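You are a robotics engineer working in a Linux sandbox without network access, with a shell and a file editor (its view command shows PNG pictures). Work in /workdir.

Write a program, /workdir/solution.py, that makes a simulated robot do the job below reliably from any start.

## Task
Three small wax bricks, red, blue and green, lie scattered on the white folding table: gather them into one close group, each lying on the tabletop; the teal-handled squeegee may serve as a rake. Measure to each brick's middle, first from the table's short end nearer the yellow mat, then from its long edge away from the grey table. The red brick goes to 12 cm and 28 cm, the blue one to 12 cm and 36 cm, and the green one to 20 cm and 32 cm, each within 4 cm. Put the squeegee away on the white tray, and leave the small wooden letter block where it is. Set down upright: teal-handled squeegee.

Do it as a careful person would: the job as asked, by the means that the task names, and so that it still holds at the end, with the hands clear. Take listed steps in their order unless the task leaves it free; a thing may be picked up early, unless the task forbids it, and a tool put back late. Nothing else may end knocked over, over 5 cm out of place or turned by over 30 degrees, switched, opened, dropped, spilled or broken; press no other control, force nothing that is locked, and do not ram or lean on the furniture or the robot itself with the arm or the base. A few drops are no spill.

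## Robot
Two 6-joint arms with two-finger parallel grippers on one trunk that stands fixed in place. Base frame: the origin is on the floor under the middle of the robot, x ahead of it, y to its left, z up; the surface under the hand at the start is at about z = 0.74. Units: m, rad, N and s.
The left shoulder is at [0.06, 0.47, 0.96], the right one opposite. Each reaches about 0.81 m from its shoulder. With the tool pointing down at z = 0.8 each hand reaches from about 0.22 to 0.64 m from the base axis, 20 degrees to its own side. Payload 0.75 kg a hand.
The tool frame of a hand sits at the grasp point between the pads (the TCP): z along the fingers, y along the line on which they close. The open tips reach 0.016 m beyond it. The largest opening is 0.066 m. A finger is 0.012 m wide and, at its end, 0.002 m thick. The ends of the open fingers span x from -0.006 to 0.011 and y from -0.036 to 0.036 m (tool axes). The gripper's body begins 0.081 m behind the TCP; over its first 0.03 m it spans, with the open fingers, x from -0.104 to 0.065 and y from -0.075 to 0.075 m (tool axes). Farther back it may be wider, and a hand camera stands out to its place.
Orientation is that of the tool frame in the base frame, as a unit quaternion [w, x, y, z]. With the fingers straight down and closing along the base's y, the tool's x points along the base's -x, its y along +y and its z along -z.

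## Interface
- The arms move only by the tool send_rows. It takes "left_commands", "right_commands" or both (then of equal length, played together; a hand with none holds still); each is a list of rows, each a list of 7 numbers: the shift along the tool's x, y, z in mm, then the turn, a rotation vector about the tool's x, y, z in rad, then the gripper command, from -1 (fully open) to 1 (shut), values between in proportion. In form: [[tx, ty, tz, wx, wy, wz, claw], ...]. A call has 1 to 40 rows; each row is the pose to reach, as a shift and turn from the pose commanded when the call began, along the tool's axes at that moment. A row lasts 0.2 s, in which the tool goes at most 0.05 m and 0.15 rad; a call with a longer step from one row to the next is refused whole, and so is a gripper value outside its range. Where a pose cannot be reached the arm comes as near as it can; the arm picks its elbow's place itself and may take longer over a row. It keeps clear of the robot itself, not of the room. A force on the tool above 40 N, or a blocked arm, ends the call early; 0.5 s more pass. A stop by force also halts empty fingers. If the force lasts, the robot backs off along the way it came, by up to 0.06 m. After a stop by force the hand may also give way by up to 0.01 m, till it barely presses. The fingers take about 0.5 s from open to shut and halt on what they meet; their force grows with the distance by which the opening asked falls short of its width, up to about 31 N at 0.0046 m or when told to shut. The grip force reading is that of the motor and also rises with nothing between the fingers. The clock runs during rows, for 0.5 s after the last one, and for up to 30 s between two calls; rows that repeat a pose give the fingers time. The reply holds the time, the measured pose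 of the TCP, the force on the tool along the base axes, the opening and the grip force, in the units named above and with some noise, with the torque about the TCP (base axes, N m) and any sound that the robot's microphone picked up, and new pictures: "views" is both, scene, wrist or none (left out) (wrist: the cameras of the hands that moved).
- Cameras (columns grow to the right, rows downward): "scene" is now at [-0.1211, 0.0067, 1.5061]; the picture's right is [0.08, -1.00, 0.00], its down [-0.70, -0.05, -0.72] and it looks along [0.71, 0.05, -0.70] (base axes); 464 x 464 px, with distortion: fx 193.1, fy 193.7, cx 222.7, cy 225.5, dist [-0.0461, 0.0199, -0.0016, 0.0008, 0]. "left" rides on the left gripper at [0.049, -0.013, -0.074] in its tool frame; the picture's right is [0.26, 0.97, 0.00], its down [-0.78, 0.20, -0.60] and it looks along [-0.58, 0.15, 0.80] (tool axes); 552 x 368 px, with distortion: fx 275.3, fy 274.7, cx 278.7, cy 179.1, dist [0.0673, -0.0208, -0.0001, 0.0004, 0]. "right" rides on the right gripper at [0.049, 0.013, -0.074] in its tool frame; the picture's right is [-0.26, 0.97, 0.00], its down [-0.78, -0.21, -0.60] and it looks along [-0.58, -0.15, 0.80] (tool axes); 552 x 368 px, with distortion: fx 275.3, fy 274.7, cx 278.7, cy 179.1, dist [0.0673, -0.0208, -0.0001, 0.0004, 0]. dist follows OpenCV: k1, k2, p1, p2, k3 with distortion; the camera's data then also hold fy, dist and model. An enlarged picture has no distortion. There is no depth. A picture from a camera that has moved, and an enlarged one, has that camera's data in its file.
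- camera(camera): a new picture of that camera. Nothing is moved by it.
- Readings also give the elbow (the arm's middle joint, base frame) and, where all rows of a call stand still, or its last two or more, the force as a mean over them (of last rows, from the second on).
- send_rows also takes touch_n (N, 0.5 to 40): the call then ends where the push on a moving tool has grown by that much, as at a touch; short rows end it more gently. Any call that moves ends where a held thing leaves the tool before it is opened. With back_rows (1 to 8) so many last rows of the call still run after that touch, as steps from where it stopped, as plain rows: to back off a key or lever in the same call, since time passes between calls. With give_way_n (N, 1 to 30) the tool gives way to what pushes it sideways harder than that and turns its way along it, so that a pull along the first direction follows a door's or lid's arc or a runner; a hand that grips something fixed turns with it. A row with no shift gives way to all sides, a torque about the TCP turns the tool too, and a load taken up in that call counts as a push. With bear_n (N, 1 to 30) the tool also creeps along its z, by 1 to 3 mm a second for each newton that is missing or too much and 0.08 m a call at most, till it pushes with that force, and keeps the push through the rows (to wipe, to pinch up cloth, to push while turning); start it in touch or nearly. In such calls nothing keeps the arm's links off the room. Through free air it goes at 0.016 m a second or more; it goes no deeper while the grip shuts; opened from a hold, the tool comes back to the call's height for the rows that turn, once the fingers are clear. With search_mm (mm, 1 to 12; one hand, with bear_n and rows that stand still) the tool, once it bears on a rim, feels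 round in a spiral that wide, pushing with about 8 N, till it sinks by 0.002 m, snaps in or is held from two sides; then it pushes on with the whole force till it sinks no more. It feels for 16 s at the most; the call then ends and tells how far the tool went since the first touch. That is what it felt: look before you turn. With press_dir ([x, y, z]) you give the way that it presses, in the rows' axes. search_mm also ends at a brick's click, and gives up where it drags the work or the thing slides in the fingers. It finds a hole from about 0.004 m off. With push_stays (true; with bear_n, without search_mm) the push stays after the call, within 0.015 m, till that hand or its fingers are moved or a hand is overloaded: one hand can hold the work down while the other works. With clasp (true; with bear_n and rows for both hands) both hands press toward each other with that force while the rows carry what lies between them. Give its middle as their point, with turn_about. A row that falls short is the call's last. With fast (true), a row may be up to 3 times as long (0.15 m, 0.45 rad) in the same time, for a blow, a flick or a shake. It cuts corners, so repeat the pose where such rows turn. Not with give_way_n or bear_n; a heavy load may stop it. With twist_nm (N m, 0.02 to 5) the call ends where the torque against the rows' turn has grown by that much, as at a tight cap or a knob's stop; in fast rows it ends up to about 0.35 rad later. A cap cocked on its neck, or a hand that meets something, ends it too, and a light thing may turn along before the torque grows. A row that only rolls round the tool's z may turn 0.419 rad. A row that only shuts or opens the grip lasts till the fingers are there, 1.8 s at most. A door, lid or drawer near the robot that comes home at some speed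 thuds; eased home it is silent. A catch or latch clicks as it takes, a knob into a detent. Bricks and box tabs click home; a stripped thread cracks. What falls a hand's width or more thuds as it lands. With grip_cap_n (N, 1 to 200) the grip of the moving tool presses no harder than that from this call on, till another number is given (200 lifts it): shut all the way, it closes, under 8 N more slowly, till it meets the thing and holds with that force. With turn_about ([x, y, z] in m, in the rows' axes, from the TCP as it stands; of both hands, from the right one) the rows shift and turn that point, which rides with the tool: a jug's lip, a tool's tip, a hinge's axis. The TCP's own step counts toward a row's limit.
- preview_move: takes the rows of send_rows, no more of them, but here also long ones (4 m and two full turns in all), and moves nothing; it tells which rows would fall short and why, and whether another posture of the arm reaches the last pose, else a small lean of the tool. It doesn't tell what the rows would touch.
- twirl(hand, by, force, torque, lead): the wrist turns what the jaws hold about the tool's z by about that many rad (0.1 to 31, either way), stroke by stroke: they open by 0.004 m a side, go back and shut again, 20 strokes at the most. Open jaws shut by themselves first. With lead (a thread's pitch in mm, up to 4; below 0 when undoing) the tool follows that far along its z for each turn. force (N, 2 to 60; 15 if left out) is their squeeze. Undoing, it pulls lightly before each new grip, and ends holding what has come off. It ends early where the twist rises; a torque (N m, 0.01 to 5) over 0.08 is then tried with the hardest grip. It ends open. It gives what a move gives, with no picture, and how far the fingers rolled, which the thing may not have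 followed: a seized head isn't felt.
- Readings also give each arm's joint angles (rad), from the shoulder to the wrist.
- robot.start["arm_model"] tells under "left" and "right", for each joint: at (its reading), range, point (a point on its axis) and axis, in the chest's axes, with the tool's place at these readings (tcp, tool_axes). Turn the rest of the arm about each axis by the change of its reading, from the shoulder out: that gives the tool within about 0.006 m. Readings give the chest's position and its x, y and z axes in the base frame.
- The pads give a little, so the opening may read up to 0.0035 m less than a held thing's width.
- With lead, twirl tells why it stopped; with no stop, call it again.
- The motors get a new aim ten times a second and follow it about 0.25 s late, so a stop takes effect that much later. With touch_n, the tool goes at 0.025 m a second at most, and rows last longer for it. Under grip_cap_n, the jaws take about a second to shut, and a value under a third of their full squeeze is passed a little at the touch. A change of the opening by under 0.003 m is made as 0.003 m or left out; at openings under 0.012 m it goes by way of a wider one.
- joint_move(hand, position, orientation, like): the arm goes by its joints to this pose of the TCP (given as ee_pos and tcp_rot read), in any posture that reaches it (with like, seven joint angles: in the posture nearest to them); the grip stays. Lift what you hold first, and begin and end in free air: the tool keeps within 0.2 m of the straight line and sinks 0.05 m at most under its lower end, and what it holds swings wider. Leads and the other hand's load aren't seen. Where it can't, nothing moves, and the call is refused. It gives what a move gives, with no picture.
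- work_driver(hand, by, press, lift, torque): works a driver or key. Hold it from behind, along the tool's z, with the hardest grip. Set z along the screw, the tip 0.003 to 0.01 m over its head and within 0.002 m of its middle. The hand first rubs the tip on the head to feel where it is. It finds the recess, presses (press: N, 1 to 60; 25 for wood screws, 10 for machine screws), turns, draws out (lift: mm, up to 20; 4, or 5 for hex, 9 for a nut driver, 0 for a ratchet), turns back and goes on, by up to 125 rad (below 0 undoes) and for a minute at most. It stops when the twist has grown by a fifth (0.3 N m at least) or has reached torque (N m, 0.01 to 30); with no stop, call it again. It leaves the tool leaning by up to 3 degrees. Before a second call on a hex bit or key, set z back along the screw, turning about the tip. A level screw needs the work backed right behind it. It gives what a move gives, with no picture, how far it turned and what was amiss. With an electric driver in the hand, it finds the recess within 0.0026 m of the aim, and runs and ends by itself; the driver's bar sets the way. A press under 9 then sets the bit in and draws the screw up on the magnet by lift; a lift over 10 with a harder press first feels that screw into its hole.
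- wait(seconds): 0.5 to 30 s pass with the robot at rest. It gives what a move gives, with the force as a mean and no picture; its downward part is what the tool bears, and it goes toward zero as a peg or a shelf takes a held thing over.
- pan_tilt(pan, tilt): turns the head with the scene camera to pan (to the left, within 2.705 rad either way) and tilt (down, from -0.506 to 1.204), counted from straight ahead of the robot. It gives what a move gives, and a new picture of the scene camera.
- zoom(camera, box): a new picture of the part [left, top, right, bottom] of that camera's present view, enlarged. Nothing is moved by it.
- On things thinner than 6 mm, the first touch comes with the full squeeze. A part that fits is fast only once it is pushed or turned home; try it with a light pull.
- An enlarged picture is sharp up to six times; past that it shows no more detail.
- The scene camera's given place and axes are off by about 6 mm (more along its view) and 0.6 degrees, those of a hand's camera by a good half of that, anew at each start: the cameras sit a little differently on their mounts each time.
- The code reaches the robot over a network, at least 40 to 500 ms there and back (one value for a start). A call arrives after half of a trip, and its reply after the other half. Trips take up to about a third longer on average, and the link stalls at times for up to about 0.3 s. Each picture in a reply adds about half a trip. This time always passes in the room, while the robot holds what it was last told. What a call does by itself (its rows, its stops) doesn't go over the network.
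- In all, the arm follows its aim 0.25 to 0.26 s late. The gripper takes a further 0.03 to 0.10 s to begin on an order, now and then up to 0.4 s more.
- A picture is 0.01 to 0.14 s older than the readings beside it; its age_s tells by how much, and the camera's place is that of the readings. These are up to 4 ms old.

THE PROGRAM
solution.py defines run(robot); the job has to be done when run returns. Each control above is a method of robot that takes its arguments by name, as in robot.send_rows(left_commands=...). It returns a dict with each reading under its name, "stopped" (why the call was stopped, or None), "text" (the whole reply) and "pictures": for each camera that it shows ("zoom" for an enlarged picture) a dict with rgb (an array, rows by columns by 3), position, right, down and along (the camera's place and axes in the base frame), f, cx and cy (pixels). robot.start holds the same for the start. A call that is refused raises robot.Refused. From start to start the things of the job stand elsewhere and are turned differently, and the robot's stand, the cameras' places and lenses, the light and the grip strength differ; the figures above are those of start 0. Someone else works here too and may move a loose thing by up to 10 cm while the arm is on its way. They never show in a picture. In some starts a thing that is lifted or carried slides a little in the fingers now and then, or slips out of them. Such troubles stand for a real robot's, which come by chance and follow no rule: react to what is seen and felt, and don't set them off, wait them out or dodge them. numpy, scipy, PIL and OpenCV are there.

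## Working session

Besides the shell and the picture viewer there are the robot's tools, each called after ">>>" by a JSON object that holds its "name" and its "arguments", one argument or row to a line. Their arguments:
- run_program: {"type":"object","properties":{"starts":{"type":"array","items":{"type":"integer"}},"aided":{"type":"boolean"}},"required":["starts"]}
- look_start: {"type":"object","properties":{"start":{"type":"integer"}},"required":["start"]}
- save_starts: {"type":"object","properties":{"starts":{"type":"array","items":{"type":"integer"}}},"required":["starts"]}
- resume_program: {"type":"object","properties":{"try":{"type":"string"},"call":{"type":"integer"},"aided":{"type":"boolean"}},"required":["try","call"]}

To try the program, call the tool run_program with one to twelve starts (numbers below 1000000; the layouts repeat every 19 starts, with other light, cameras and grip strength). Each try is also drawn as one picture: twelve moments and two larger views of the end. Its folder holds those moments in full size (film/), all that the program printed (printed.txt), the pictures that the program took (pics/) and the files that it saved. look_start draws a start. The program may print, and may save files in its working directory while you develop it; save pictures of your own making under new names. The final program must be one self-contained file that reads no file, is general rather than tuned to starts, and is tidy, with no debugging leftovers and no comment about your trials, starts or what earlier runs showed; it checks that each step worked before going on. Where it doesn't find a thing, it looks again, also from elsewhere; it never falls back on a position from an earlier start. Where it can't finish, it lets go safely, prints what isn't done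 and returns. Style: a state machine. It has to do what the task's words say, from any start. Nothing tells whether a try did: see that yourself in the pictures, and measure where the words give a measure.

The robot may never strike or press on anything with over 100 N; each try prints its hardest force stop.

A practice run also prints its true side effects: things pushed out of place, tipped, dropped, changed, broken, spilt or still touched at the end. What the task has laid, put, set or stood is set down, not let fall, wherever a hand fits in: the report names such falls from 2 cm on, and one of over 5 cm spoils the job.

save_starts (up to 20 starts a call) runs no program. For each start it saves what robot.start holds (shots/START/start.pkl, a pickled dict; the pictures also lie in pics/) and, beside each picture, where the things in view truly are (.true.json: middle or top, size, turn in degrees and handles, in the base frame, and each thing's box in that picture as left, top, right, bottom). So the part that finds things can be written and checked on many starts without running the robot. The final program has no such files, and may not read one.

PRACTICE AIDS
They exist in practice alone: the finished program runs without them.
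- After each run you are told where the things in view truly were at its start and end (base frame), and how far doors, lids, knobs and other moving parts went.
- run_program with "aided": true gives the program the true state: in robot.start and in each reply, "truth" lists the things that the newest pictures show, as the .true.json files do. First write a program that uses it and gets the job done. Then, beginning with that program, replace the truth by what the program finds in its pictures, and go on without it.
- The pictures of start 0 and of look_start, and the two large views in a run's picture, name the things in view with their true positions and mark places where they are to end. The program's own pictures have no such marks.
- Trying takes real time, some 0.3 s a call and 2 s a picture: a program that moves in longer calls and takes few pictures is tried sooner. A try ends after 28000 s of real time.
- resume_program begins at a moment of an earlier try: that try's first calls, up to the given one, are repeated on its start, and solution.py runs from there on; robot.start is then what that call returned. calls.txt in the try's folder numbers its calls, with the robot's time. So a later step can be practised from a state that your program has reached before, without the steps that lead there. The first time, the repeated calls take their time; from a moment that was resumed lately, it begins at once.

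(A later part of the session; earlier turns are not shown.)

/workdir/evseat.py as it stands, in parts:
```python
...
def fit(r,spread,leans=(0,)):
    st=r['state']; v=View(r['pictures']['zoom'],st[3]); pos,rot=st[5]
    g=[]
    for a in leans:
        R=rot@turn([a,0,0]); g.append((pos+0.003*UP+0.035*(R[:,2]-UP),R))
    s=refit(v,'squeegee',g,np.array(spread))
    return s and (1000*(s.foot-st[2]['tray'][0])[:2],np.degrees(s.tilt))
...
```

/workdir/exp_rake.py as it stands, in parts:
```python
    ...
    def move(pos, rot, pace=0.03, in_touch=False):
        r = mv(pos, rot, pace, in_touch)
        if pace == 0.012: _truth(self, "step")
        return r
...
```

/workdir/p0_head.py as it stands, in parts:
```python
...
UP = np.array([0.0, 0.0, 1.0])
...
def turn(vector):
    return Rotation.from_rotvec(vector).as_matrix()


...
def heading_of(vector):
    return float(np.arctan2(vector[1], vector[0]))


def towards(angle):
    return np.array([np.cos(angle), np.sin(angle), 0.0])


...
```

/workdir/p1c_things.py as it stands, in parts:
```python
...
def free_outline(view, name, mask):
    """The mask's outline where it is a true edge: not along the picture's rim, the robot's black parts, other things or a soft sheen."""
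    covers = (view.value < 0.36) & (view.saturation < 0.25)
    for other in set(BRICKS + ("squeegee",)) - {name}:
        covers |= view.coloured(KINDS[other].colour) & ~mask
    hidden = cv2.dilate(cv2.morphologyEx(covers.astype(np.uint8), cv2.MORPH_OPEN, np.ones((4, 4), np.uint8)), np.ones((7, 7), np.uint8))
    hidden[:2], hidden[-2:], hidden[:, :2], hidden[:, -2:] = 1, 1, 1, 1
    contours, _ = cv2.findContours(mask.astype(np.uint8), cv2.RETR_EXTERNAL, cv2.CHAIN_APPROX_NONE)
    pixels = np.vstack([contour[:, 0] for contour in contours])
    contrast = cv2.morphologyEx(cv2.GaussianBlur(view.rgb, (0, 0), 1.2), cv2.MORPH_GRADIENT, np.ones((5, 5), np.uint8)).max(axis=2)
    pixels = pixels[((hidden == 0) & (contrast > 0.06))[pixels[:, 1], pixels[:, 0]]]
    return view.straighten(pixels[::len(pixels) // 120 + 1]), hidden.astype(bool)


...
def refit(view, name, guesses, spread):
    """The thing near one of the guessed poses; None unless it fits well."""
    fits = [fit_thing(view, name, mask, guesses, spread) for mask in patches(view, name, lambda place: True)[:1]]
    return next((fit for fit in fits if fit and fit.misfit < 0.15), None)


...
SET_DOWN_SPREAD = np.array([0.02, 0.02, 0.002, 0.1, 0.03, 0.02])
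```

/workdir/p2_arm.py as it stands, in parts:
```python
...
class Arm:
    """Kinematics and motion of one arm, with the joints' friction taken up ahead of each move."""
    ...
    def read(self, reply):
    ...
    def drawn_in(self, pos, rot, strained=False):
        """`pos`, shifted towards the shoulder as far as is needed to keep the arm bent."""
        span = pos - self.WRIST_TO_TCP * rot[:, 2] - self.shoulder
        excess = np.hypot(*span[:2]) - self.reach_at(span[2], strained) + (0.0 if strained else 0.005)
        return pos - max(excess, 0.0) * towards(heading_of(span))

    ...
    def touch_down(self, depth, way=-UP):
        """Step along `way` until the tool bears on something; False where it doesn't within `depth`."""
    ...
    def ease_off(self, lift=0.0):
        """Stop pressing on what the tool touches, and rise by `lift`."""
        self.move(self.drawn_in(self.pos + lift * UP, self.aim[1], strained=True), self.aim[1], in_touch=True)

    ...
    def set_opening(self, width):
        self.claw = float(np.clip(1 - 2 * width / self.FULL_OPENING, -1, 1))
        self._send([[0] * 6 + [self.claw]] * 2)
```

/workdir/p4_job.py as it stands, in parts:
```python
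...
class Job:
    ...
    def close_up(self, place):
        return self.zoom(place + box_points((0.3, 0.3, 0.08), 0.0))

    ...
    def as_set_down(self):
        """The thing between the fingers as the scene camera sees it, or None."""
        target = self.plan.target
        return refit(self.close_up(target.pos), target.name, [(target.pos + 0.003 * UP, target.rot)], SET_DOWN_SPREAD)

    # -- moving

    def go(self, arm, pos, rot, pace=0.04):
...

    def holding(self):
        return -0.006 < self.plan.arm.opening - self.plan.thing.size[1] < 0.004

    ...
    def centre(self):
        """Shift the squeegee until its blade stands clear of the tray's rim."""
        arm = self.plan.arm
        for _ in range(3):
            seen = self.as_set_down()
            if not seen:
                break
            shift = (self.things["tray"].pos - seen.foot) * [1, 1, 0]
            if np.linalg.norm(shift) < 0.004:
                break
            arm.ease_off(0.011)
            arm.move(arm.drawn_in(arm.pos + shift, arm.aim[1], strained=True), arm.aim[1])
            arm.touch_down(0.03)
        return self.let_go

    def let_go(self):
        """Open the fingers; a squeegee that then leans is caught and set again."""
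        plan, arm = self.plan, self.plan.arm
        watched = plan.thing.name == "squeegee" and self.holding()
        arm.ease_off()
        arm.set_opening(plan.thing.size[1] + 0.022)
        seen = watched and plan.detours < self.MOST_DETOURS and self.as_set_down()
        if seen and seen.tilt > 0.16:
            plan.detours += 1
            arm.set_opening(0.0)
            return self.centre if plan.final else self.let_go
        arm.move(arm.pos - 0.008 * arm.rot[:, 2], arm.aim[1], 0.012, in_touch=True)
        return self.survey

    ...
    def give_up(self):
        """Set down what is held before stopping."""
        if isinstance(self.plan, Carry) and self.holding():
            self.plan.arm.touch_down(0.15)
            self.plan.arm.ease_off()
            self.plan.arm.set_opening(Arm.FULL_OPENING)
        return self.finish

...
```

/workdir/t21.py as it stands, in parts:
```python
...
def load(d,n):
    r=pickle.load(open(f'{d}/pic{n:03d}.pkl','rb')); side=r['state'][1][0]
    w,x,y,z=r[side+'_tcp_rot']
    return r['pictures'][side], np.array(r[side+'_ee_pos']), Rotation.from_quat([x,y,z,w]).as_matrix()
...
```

```bash
cd /workdir; python - <<'E'
def sub(f,a,b):
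    s=open(f).read(); assert s.count(a)==1,(f,a); open(f,'w').write(s.replace(a,b))
sub('p1c_things.py','contrast > 0.06','contrast > 0.15')
sub('p4_job.py','''        target = self.plan.target
        return refit(self.close_up(target.pos), target.name, [(target.pos + 0.003 * UP, target.rot)], SET_DOWN_SPREAD)
''','''        target = self.plan.target
        leaning = target.rot @ turn(np.outer([0, -0.22, 0.22], [1, 0, 0]))
        guesses = [(target.foot + 0.003 * UP + rot[:, 2] * target.size[2] / 2, rot) for rot in leaning]
        return refit(self.close_up(target.pos), target.name, guesses, SET_DOWN_SPREAD)
''')
sub('p4_job.py','''    def holding(self):''','''    def reseat(self, shift):
        """Lift the thing in the fingers just off its seat and set it down again by `shift` from there."""
        arm = self.plan.arm
        arm.ease_off(0.011)
        arm.move(arm.drawn_in(arm.pos + shift, arm.aim[1], strained=True), arm.aim[1])
        arm.touch_down(0.03)

    def holding(self):''')
sub('p4_job.py','''        arm = self.plan.arm
        for _ in range(3):
            seen = self.as_set_down()''','''        for _ in range(3):
            seen = self.as_set_down()''')
sub('p4_job.py','''            arm.ease_off(0.011)
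            arm.move(arm.drawn_in(arm.pos + shift, arm.aim[1], strained=True), arm.aim[1])
            arm.touch_down(0.03)
        return self.let_go''','''            self.reseat(shift)
        return self.let_go''')
sub('p4_job.py','''        """Open the fingers; a squeegee that then leans is caught and set again."""''','''        """Open the fingers; a squeegee that then leans has a corner on something, and is caught and shifted the way it leans."""''')
sub('p4_job.py','''        arm.set_opening(plan.thing.size[1] + 0.022)''','''        arm.set_opening(Arm.FULL_OPENING)''')
sub('p4_job.py','''        if seen and seen.tilt > 0.16:
            plan.detours += 1
            arm.set_opening(0.0)
            return self.centre if plan.final else self.let_go
''','''        if seen and seen.tilt > 0.12:
            plan.detours += 1
            arm.set_opening(0.0)
            self.reseat(0.008 * towards(heading_of(seen.rot[:, 2])))
            return self.let_go
''')
E
cat > t27.py <<'E'
exec(open('evseat.py').read().split("if __name__")[0])
ends=[pickle.load(open(c[0]+'/end.pkl','rb'))[1] for c in cases]
def stats(E): E=np.array(E); return 'mean %s sd %s p50/90/max %s'%(E.mean(axis=0),E.std(axis=0),np.percentile(np.linalg.norm(E-E.mean(axis=0),axis=1),[50,90,100]))
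for leans in ((0,),(0,-.22,.22)):
  for k in (0,1):
    E=[];T=[]
    for c,e in zip(cases,ends):
        f=fit(c[1][k],SET_DOWN_SPREAD,leans)
        if c[3]: print('222',f); continue
        if not f: print('none',c[0]); continue
        E.append(f[0]+1000*(c[1][1]['state'][2]['tray'][0]-e['squeegee'][0])[:2]); T.append(f[1])
    print(leans,k,stats(E),'tilt',np.sort(T)[-6:])
E
export OMP_NUM_THREADS=1 OPENBLAS_NUM_THREADS=1; python t27.py; python evheld.py D | grep -v " red \| green \| blue "
```

```text
222 (array([ 2.6, -1.7]), np.float64(3.0507583639860107))
(0,) 0 mean [-2.5 -1.4] sd [2.  2.5] p50/90/max [2.4 4.9 9.4] tilt [3.3 3.9 4.  5.9 7.  7.8]
222 (array([ 2.3, -7.7]), np.float64(8.400047795995738))
(0,) 1 mean [-2.3 -1.4] sd [0.8 1.3] p50/90/max [1.2 2.4 5. ] tilt [1.8 1.9 2.2 2.2 2.5 2.7]
222 (array([ 2.6, -1.7]), np.float64(3.0507583639860107))
(0, -0.22, 0.22) 0 mean [-2.5 -1.4] sd [2.1 2.5] p50/90/max [2.4 4.9 9.4] tilt [3.3 3.9 4.  5.9 7.2 7.8]
222 (array([ 3. , -7.8]), np.float64(8.654663614822782))
(0, -0.22, 0.22) 1 mean [-2.3 -1.4] sd [0.8 1.3] p50/90/max [1.2 2.4 5. ] tilt [1.8 1.9 2.2 2.2 2.5 2.7]
squeegee 1323 rejected 28 time 0.10 first: sd [2.6 2.7 1.9 0.5 0.8 0.4] max [9.7 7.2 7.3 1.9 8.  1.5]
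   38 024_start85 squeegee r 24 #50 rej 0 slid [-4 38] pitch [0 0] x -3
   39 024_start85 squeegee r 24 #72 rej 2 slid [-6  0  0  0  0  5  0  0  0] pitch [ 0 -1 -1 -1 -1 -1 -1 -1  0] x 1
   76 025_start94 squeegee r 0 #105 rej 0 slid [-4 28] pitch [0 0] x 0
   94 026_start100 squeegee r 12 #100 rej 0 slid [ 1 33] pitch [-1 -1] x 2
   95 026_start100 squeegee r 0 #131 rej 0 slid [-2  0  5 47  0 25] pitch [-1 -1 -2  0 -1 -3] x 0
   140 027_start110 squeegee r 0 #108 rej 0 slid [-3 -1  1  0  0  0  0  0  7] pitch [ 0 -1 -1  0 -1  0  0 -1  0] x -0
   141 027_start110 squeegee r 24 #153 rej 4 slid [-4  0  0  0  0  0  0  0  0  0  0] pitch [ 0 -1 -1 -1 -1 -1 -1 -1 -1 -1 -1] x -5
   153 027_start113 squeegee r 24 #146 rej 1 slid [ 0 41] pitch [0 0] x 0
   155 027_start113 squeegee r 24 #217 rej 6 slid [-2  0  0  0  0  0  0  0] pitch [0 0 0 0 0 0 0 0] x -2
   160 027_start114 squeegee r 0 #198 rej 0 slid [-2  0  0  0  0  4  4  0  0  0  0  0  0] pitch [ 0 -1 -1 -1 -1 -3 -6 -6 -6 -6 -6 -6 -6] x 0
   200 028_start124 squeegee l 24 #170 rej 0 slid [-2 -1  1  0 -1  0 26  0  0  0  0] pitch [-1 -1 -1 -1 -1 -1 -4 -4 -4 -4 -4] x 1
   215 028_start127 squeegee r 0 #163 rej 0 slid [-1 36  1  1  0  0] pitch [-1  0  0  0  0  0] x 1
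   225 028_start129 squeegee r 24 #173 rej 4 slid [-6  0  0  0  0  0  0  0  0] pitch [-1 -1 -1 -1 -1 -1 -1 -1 -1] x -3
   241 028_start133 squeegee l 24 #207 rej 2 slid [-2  0  0  0  0  0  0  0  0] pitch [-8 -8 -8  0  0  0  0  0  0] x -1
   251 029_start11 squeegee r 0 #161 rej 0 slid [-1 31  0  0  0  0  0] pitch [0 0 0 0 0 0 0] x -1
   260 032_start215 squeegee l 24 #159 rej 5 slid [-7  0  0  0  0  0  0] pitch [1 1 1 1 1 1 1] x -3
brick 125 rejected 2 time 0.08 first: sd [2.2 2.4 3.1 0.3 0.5 0.5] max [ 5.6  6.  12.3  0.7  1.9  2.4]
```

```bash
cd /workdir && ls && wc -l p*.py
```

```text
__pycache__
bak
build.sh
cal.py
cal2.py
camerr.py
col.py
dbg.py
dbg1.py
dev.py
draws.py
ev1.py
evgate.py
evheld.py
evplan.py
evrake.py
evrand.py
evseat.py
exp_multi.py
exp_rake.py
exp_rake2.py
exp_roll.py
exp_slide.py
explore_tail.py
fin.py
g1.py
g2.py
held.py
jm.py
jm2.py
kin.py
lay.py
lg.sh
lifts.py
mk.py
mkheld.py
mont.py
moved.py
my
p0_head.py
p1_view.py
p1b_table.py
p1c_things.py
p1d_tray.py
p2_arm.py
p3_plan.py
p4_job.py
pics
pk.py
reach.py
runs
sc.py
seat.py
shots
solution.py
start0
t1.py
t10.py
t11.py
t12.py
t13.py
t14.py
t15.py
t16.py
t17.py
t18.py
t19.py
t2.py
t20.py
t21.py
t22.py
t23.py
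t24.py
t25.py
t26.py
t27.py
t3.py
t4.py
t5.py
t6.py
t7.py
t8.py
t9.py
t_data.py
t_move.py
tab.py
   57 p0_head.py
   86 p1_view.py
   77 p1b_table.py
  180 p1c_things.py
   35 p1d_tray.py
  177 p2_arm.py
  419 p3_plan.py
  360 p4_job.py
   12 pk.py
 1403 total
```

```bash
cd /workdir && cat p4_job.py
```

```text
# ------------------------------------------------------------------- the job

class Job:
    """The state machine: each state is a method that returns the next one."""

    TO_MOVE = BRICKS + ("squeegee",)
    TO_FIND = ("tray", "block") + TO_MOVE
    MOST_ATTEMPTS, MOST_SEARCHES, MOST_DETOURS = 10, 2, 3
    TRAVEL_Z = 0.96

    def __init__(self, robot):
        self.robot = robot
        self.arms = [Arm(robot, side) for side in ("left", "right")]
        self.overview = self.table = self.mend = self.planner = self.plan = None
        self.things = {}
        self.offset = np.zeros(3)  # from where the scene camera sees a thing to where the arm's readings put it
        self.attempts, self.searches = Counter(), Counter()

    def run(self):
        state = self.find_table
        while state:
            try:
                state = state()
            except self.robot.Refused:
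                state = self.give_up

    # -- looking

    def zoom(self, points):
        box = self.overview.box_round(points)
        return View(self.robot.zoom(camera="scene", box=box)["pictures"]["zoom"], self.mend)

    def work_area(self):
        return self.zoom(self.table.patch(0.0, 0.8))

    def close_up(self, place):
        return self.zoom(place + box_points((0.3, 0.3, 0.08), 0.0))

    def hand_view(self, arm):
        return View(self.robot.camera(camera=arm.side)["pictures"][arm.side])

    def other_views(self):
        """Close-ups of the table, then the hands' cameras looking across it from either side."""
        for along, across in product((0.2, 0.45, 0.7), (0.12, 0.37, 0.62)):
            yield self.close_up(self.table.point(along, across)), SCENE_SPREAD
        for arm in self.arms:
            side = np.sign(arm.shoulder[1])
            for x, y, heading in ((0.28, 0.3, -1.5), (0.42, 0.25, -1.0), (0.35, 0.2, 0.0)):
                if self.go(arm, np.array([x, side * y, self.TRAVEL_Z + 0.02]), tool_axes(side * heading)):
                    yield self.hand_view(arm), HAND_SPREAD
            self.park(arm)

    def on_table(self, place):
        along, across, _ = self.table.measure(place)
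        return -0.02 < along < 0.88 and -0.05 < across < Table.WIDTH

    def locate(self, view, name, spread=SCENE_SPREAD):
        if name == "tray":
            return find_tray(view, self.table, self.things.get(name))
        thing = find_thing(view, name, self.on_table, spread)
        if thing and self.planner.over_tray(thing.pos):
            thing = find_thing(view, name, self.on_table, spread, TABLE_Z + TRAY_FLOOR)
        if thing and name == "block" and thing.unseen > 0.3:  # the squeegee's blade has the block's colour
            return None
        return thing

    def missing(self):
        return [name for name in self.TO_FIND if name not in self.things and self.searches[name] < self.MOST_SEARCHES]

    def glance(self, held=None):
        """Look past the arm for things that have been moved, and note their new places."""
        view, moved = self.work_area(), False
        for name, thing in self.things.items():
            if name == "tray" or (name != held and has_left(view, thing, self.on_table)):
                seen = self.locate(view, name)
                if seen and flat_distance(seen.pos, thing.pos) > 0.012:
                    self.things[name], moved = seen, True
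        return moved

    def disturbed(self):
        """Whether things have been moved since the plan was made; after two vain approaches the hand's camera alone decides."""
        return self.planner.tried(self.plan.thing.name) <= 2 and self.glance()

    def sight(self, arm, thing, doubt):
        """The thing as the hand's camera sees it, in the frame of that arm's readings; None if it isn't as expected."""
        floor = thing.pos[2] - thing.height / 2
        seen = find_thing(self.hand_view(arm), thing.name, lambda place: flat_distance(place, thing.pos) < 0.12, HAND_SPREAD, floor)
        if not seen or seen.tipped != thing.tipped:
            return None
        if seen.rot[:, 0] @ thing.rot[:, 0] < 0:
            seen.rot = seen.rot @ HALF_TURN
        return seen if flat_distance(seen.pos, thing.pos) < doubt and abs(wrap(seen.heading - thing.heading)) < 0.3 else None

    def slid_by(self, grip):
        """Look at the thing in the fingers and update the grip; how far it has slid down."""
        pos, rot = grip.held()
        held = refit(self.hand_view(grip.arm), grip.name, [(pos - drop * UP, rot) for drop in (0, 0.015, 0.03, 0.045)], HELD_SPREAD)
        if not held:
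            return 0.0
        before, grip.pos = grip.pos, held.rot.T @ (grip.arm.pos - held.pos)
        if not grip.back:  # held by its end it may droop, and the table levels it again
            grip.rot = held.rot.T @ grip.arm.rot
        return grip.pos[2] - before[2]

    def as_set_down(self):
        """The thing between the fingers as the scene camera sees it, or None."""
        target = self.plan.target
        leaning = target.rot @ turn(np.outer([0, -0.22, 0.22], [1, 0, 0]))
        guesses = [(target.foot + 0.003 * UP + rot[:, 2] * target.size[2] / 2, rot) for rot in leaning]
        return refit(self.close_up(target.pos), target.name, guesses, SET_DOWN_SPREAD)

    # -- moving

    def go(self, arm, pos, rot, pace=0.04):
        """A move through free air, taken up again where the joints' friction has stopped it."""
        return any(arm.move(pos, rot, pace) for _ in range(3))

    def park(self, arm):
        home = np.array([0.34, arm.shoulder[1], 1.02])
        if np.linalg.norm(arm.pos - home) < 0.03:
            return
        if arm.pos[2] < 0.85:
            self.go(arm, arm.drawn_in(arm.pos - 0.03 * arm.rot[:, 2] + 0.05 * UP, arm.rot), arm.rot, 0.025)
        if arm.pos[2] < self.TRAVEL_Z:
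            rot = tool_axes(heading_of(-arm.rot[:, 0]))
            self.go(arm, arm.drawn_in(np.r_[arm.pos[:2], self.TRAVEL_Z], rot), rot)
        arm.claw = -1.0
        self.go(arm, home, tool_axes(0.0))

    def hover(self, arm, pos, rot):
        """From the parked pose to a pose over the table."""
        upright = tool_axes(heading_of(-rot[:, 0]))
        return (self.go(arm, arm.drawn_in(np.r_[pos[:2], self.TRAVEL_Z], upright), upright)
                and self.go(arm, arm.drawn_in(pos, rot), rot))

    def reseat(self, shift):
        """Lift the thing in the fingers just off its seat and set it down again by `shift` from there."""
        arm = self.plan.arm
        arm.ease_off(0.011)
        arm.move(arm.drawn_in(arm.pos + shift, arm.aim[1], strained=True), arm.aim[1])
        arm.touch_down(0.03)

    def holding(self):
        return -0.006 < self.plan.arm.opening - self.plan.thing.size[1] < 0.004

    def done(self, name):
        thing = self.things.get(name)
        if not thing or thing.tipped or (name == "squeegee" and "tray" not in self.things):
            return False
        return flat_distance(thing.pos, self.planner.goal(name)) < (0.024 if name in BRICKS else 0.012)

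    # -- states

    def find_table(self):
        for arm in self.arms:
            self.park(arm)
        for pan, tilt in ((0.0, 0.9), (0.1, 0.8), (-0.1, 0.95)):
            self.overview = View(self.robot.pan_tilt(pan=pan, tilt=tilt)["pictures"]["scene"])
            sketch = sketch_table(self.overview)
            fit = sketch and fit_table(self.zoom, sketch)
            if fit:
                self.table, self.mend = fit
                self.planner = Planner(self.arms, self.table, self.things)
                return self.survey
        return self.finish

    def survey(self):
        """With the hands clear, see where everything is; this also checks the last move."""
        for arm in self.arms:
            self.park(arm)
        view = self.work_area()
        for name in self.TO_FIND:
            before, seen = self.things.get(name), self.locate(view, name)
            if before and seen and flat_distance(before.pos, seen.pos) > 0.02:
                self.planner.forgive(name)
            if seen:
                self.things[name] = seen
            elif name != "block":
                self.things.pop(name, None)
        return self.search if self.missing() else self.choose

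    def search(self):
        """Look from nearer and from elsewhere for what the survey didn't find."""
        for view, spread in self.other_views():
            for name in self.missing():
                seen = self.locate(view, name, spread)
                if seen:
                    self.things[name] = seen
            if not self.missing():
                break
        self.searches.update(self.missing())
        for arm in self.arms:
            self.park(arm)
        return self.choose

    def choose(self):
        pending = [name for name in self.TO_MOVE if name in self.things and not self.done(name) and self.attempts[name] < self.MOST_ATTEMPTS]
        name, self.plan = self.planner.next_plan(pending)
        if not self.plan:
            return self.finish
        self.attempts[name] += 1
        self.planner.failures[self.plan.key] += 1
        return self.reach if isinstance(self.plan, Carry) else self.touch

    def reach(self):
        """Bring the open fingers round the thing, steering by the hand's camera."""
        grip, arm, thing = self.plan.grip, self.plan.arm, self.plan.thing
        far, near = (0.12, 0.075) if thing.name == "squeegee" else (0.10, 0.045)
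        pos, rot = grip.tool(thing.pos, thing.rot)
        if not self.hover(arm, pos - far * rot[:, 2], rot) or self.disturbed():
            return self.survey
        for back, doubt in ((near, 0.05), (0.012, 0.02)):
            thing = self.sight(arm, thing, doubt)
            if not thing:
                return self.survey
            pos, rot = grip.tool(thing.pos, thing.rot)
            if not arm.settle(arm.drawn_in(pos - back * rot[:, 2], rot, strained=True), rot, 0.02):
                return self.survey
        if arm.touch_down(0.012, rot[:, 2]):
            arm.ease_off(0.002)
        self.offset = (thing.pos - self.plan.thing.pos) * [1, 1, 0.5]
        return self.grip

    def grip(self):
        self.plan.arm.set_opening(0.0)
        if not self.holding():
            return self.let_go
        self.slid_by(self.plan.grip)
        return self.carry

    def carry(self):
        """Take the thing to over its target, watching that it stays in the fingers and that the place is still free."""
        plan, grip, arm = self.plan, self.plan.grip, self.plan.arm
        watched, may_divert = grip.name == "squeegee", plan.detours < self.MOST_DETOURS
        route = self.planner.route(grip, (arm.pos - self.offset, arm.rot), grip.tool(plan.target.pos, plan.target.rot), 0.04 if watched else 1)
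        if route is None:
            return self.put_down_here
        for pos, rot in route:
            pos = arm.drawn_in(pos + self.offset, rot, strained=True)
            any(arm.move(pos, rot, 0.02) or not self.holding() for _ in range(3))
            if not self.holding():
                return self.survey
            if watched and self.slid_by(grip) > 0.012 and may_divert:
                self.planner.forgive(grip.name)
                self.planner.retarget(plan, self.offset, give_up=True)
                return self.carry
        if self.glance(grip.name) and may_divert:
            self.planner.retarget(plan, self.offset, give_up=False)
            return self.carry
        return self.set_down

    def put_down_here(self):
        self.plan.arm.touch_down(0.15)
        return self.let_go

    def set_down(self):
        """Lower the thing until the table or the tray bears it."""
        plan, arm = self.plan, self.plan.arm
        pos, rot = plan.grip.tool(plan.target.pos + self.offset, plan.target.rot)
        self.go(arm, arm.drawn_in(pos + 0.012 * UP, rot, strained=True), rot, 0.012)
        landed = self.holding() and arm.touch_down(0.045)
        if not self.holding():
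            return self.survey
        if not landed:
            return self.put_down_here
        if plan.stroke:
            return self.rake
        return self.centre if plan.final and plan.thing.name == "squeegee" else self.let_go

    def rake(self):
        """Sweep the blade just over the table, then take the squeegee back."""
        plan, arm = self.plan, self.plan.arm
        height = arm.pos[2] + 0.002
        arm.ease_off(0.002)
        for pose in plan.stroke:
            pos, rot = plan.grip.tool(pose.pos + self.offset, pose.rot)
            if not (arm.move(arm.drawn_in(np.r_[pos[:2], height], rot, strained=True), rot, 0.012) and self.holding()):
                break
        self.glance(plan.thing.name)
        self.planner.set_aside(plan, plan.thing.pos, plan.thing.rot)
        return self.carry

    def centre(self):
        """Shift the squeegee until its blade stands clear of the tray's rim."""
        for _ in range(3):
            seen = self.as_set_down()
            if not seen:
                break
            shift = (self.things["tray"].pos - seen.foot) * [1, 1, 0]
            if np.linalg.norm(shift) < 0.004:
                break
            self.reseat(shift)
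        return self.let_go

    def let_go(self):
        """Open the fingers; a squeegee that then leans has a corner on something, and is caught and shifted the way it leans."""
        plan, arm = self.plan, self.plan.arm
        watched = plan.thing.name == "squeegee" and self.holding()
        arm.ease_off()
        arm.set_opening(Arm.FULL_OPENING)
        seen = watched and plan.detours < self.MOST_DETOURS and self.as_set_down()
        if seen and seen.tilt > 0.12:
            plan.detours += 1
            arm.set_opening(0.0)
            self.reseat(0.008 * towards(heading_of(seen.rot[:, 2])))
            return self.let_go
        arm.move(arm.pos - 0.008 * arm.rot[:, 2], arm.aim[1], 0.012, in_touch=True)
        return self.survey

    def touch(self):
        """Set the shut fingertips on a brick, steering by the hand's camera."""
        plan, arm, thing = self.plan, self.plan.arm, self.plan.thing
        way_in = plan.aim_at(thing)[1][:, 2]
        (pos,), (rot,), _ = plan.tool([thing.pos + plan.spot - 0.09 * way_in])
        if not self.hover(arm, pos, rot) or self.disturbed():
            return self.survey
        for back, height, doubt in ((0.04, 0.005, 0.05), (0.0, 0.01, 0.02)):
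            thing = self.sight(arm, thing, doubt)
            if not thing or not np.isfinite(plan.aim_at(thing)[2]):
                return self.survey
            (pos,), (rot,), _ = plan.tool([thing.pos + plan.spot - back * way_in + height * UP])
            if not back:
                arm.set_opening(0.0)
            if not self.go(arm, arm.drawn_in(pos, rot, strained=True), rot, 0.02):
                return self.survey
        self.offset = thing.pos - plan.thing.pos
        return self.slide if arm.touch_down(0.03) else self.survey

    def slide(self):
        """Draw the brick over the table under the fingertips."""
        plan, arm = self.plan, self.plan.arm
        shares = np.linspace(0, 1, int(np.linalg.norm(plan.shift) / 0.05) + 2)[1:]
        for pos, rot, strain in zip(*plan.tool(plan.thing.pos + plan.spot + self.offset + np.outer(shares, plan.shift))):
            press = np.interp(flat_distance(pos, arm.shoulder), (0.4, 0.6), (0.004, 0.008))
            if not (np.isfinite(strain) and arm.move(np.r_[pos[:2], arm.pos[2] - press], rot, 0.012, in_touch=True)):
                break
        arm.ease_off(0.015)
        return self.survey

    def give_up(self):
        """Set down what is held before stopping."""
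        if isinstance(self.plan, Carry) and self.holding():
            self.plan.arm.touch_down(0.15)
            self.plan.arm.ease_off()
            self.plan.arm.set_opening(Arm.FULL_OPENING)
        return self.finish

    def finish(self):
        for arm in self.arms:
            self.park(arm)
        for name in self.TO_MOVE:
            if not self.done(name):
                print(f"Not done: the {name} is not in its place.")
        return None


def run(robot):
    Job(robot).run()
```

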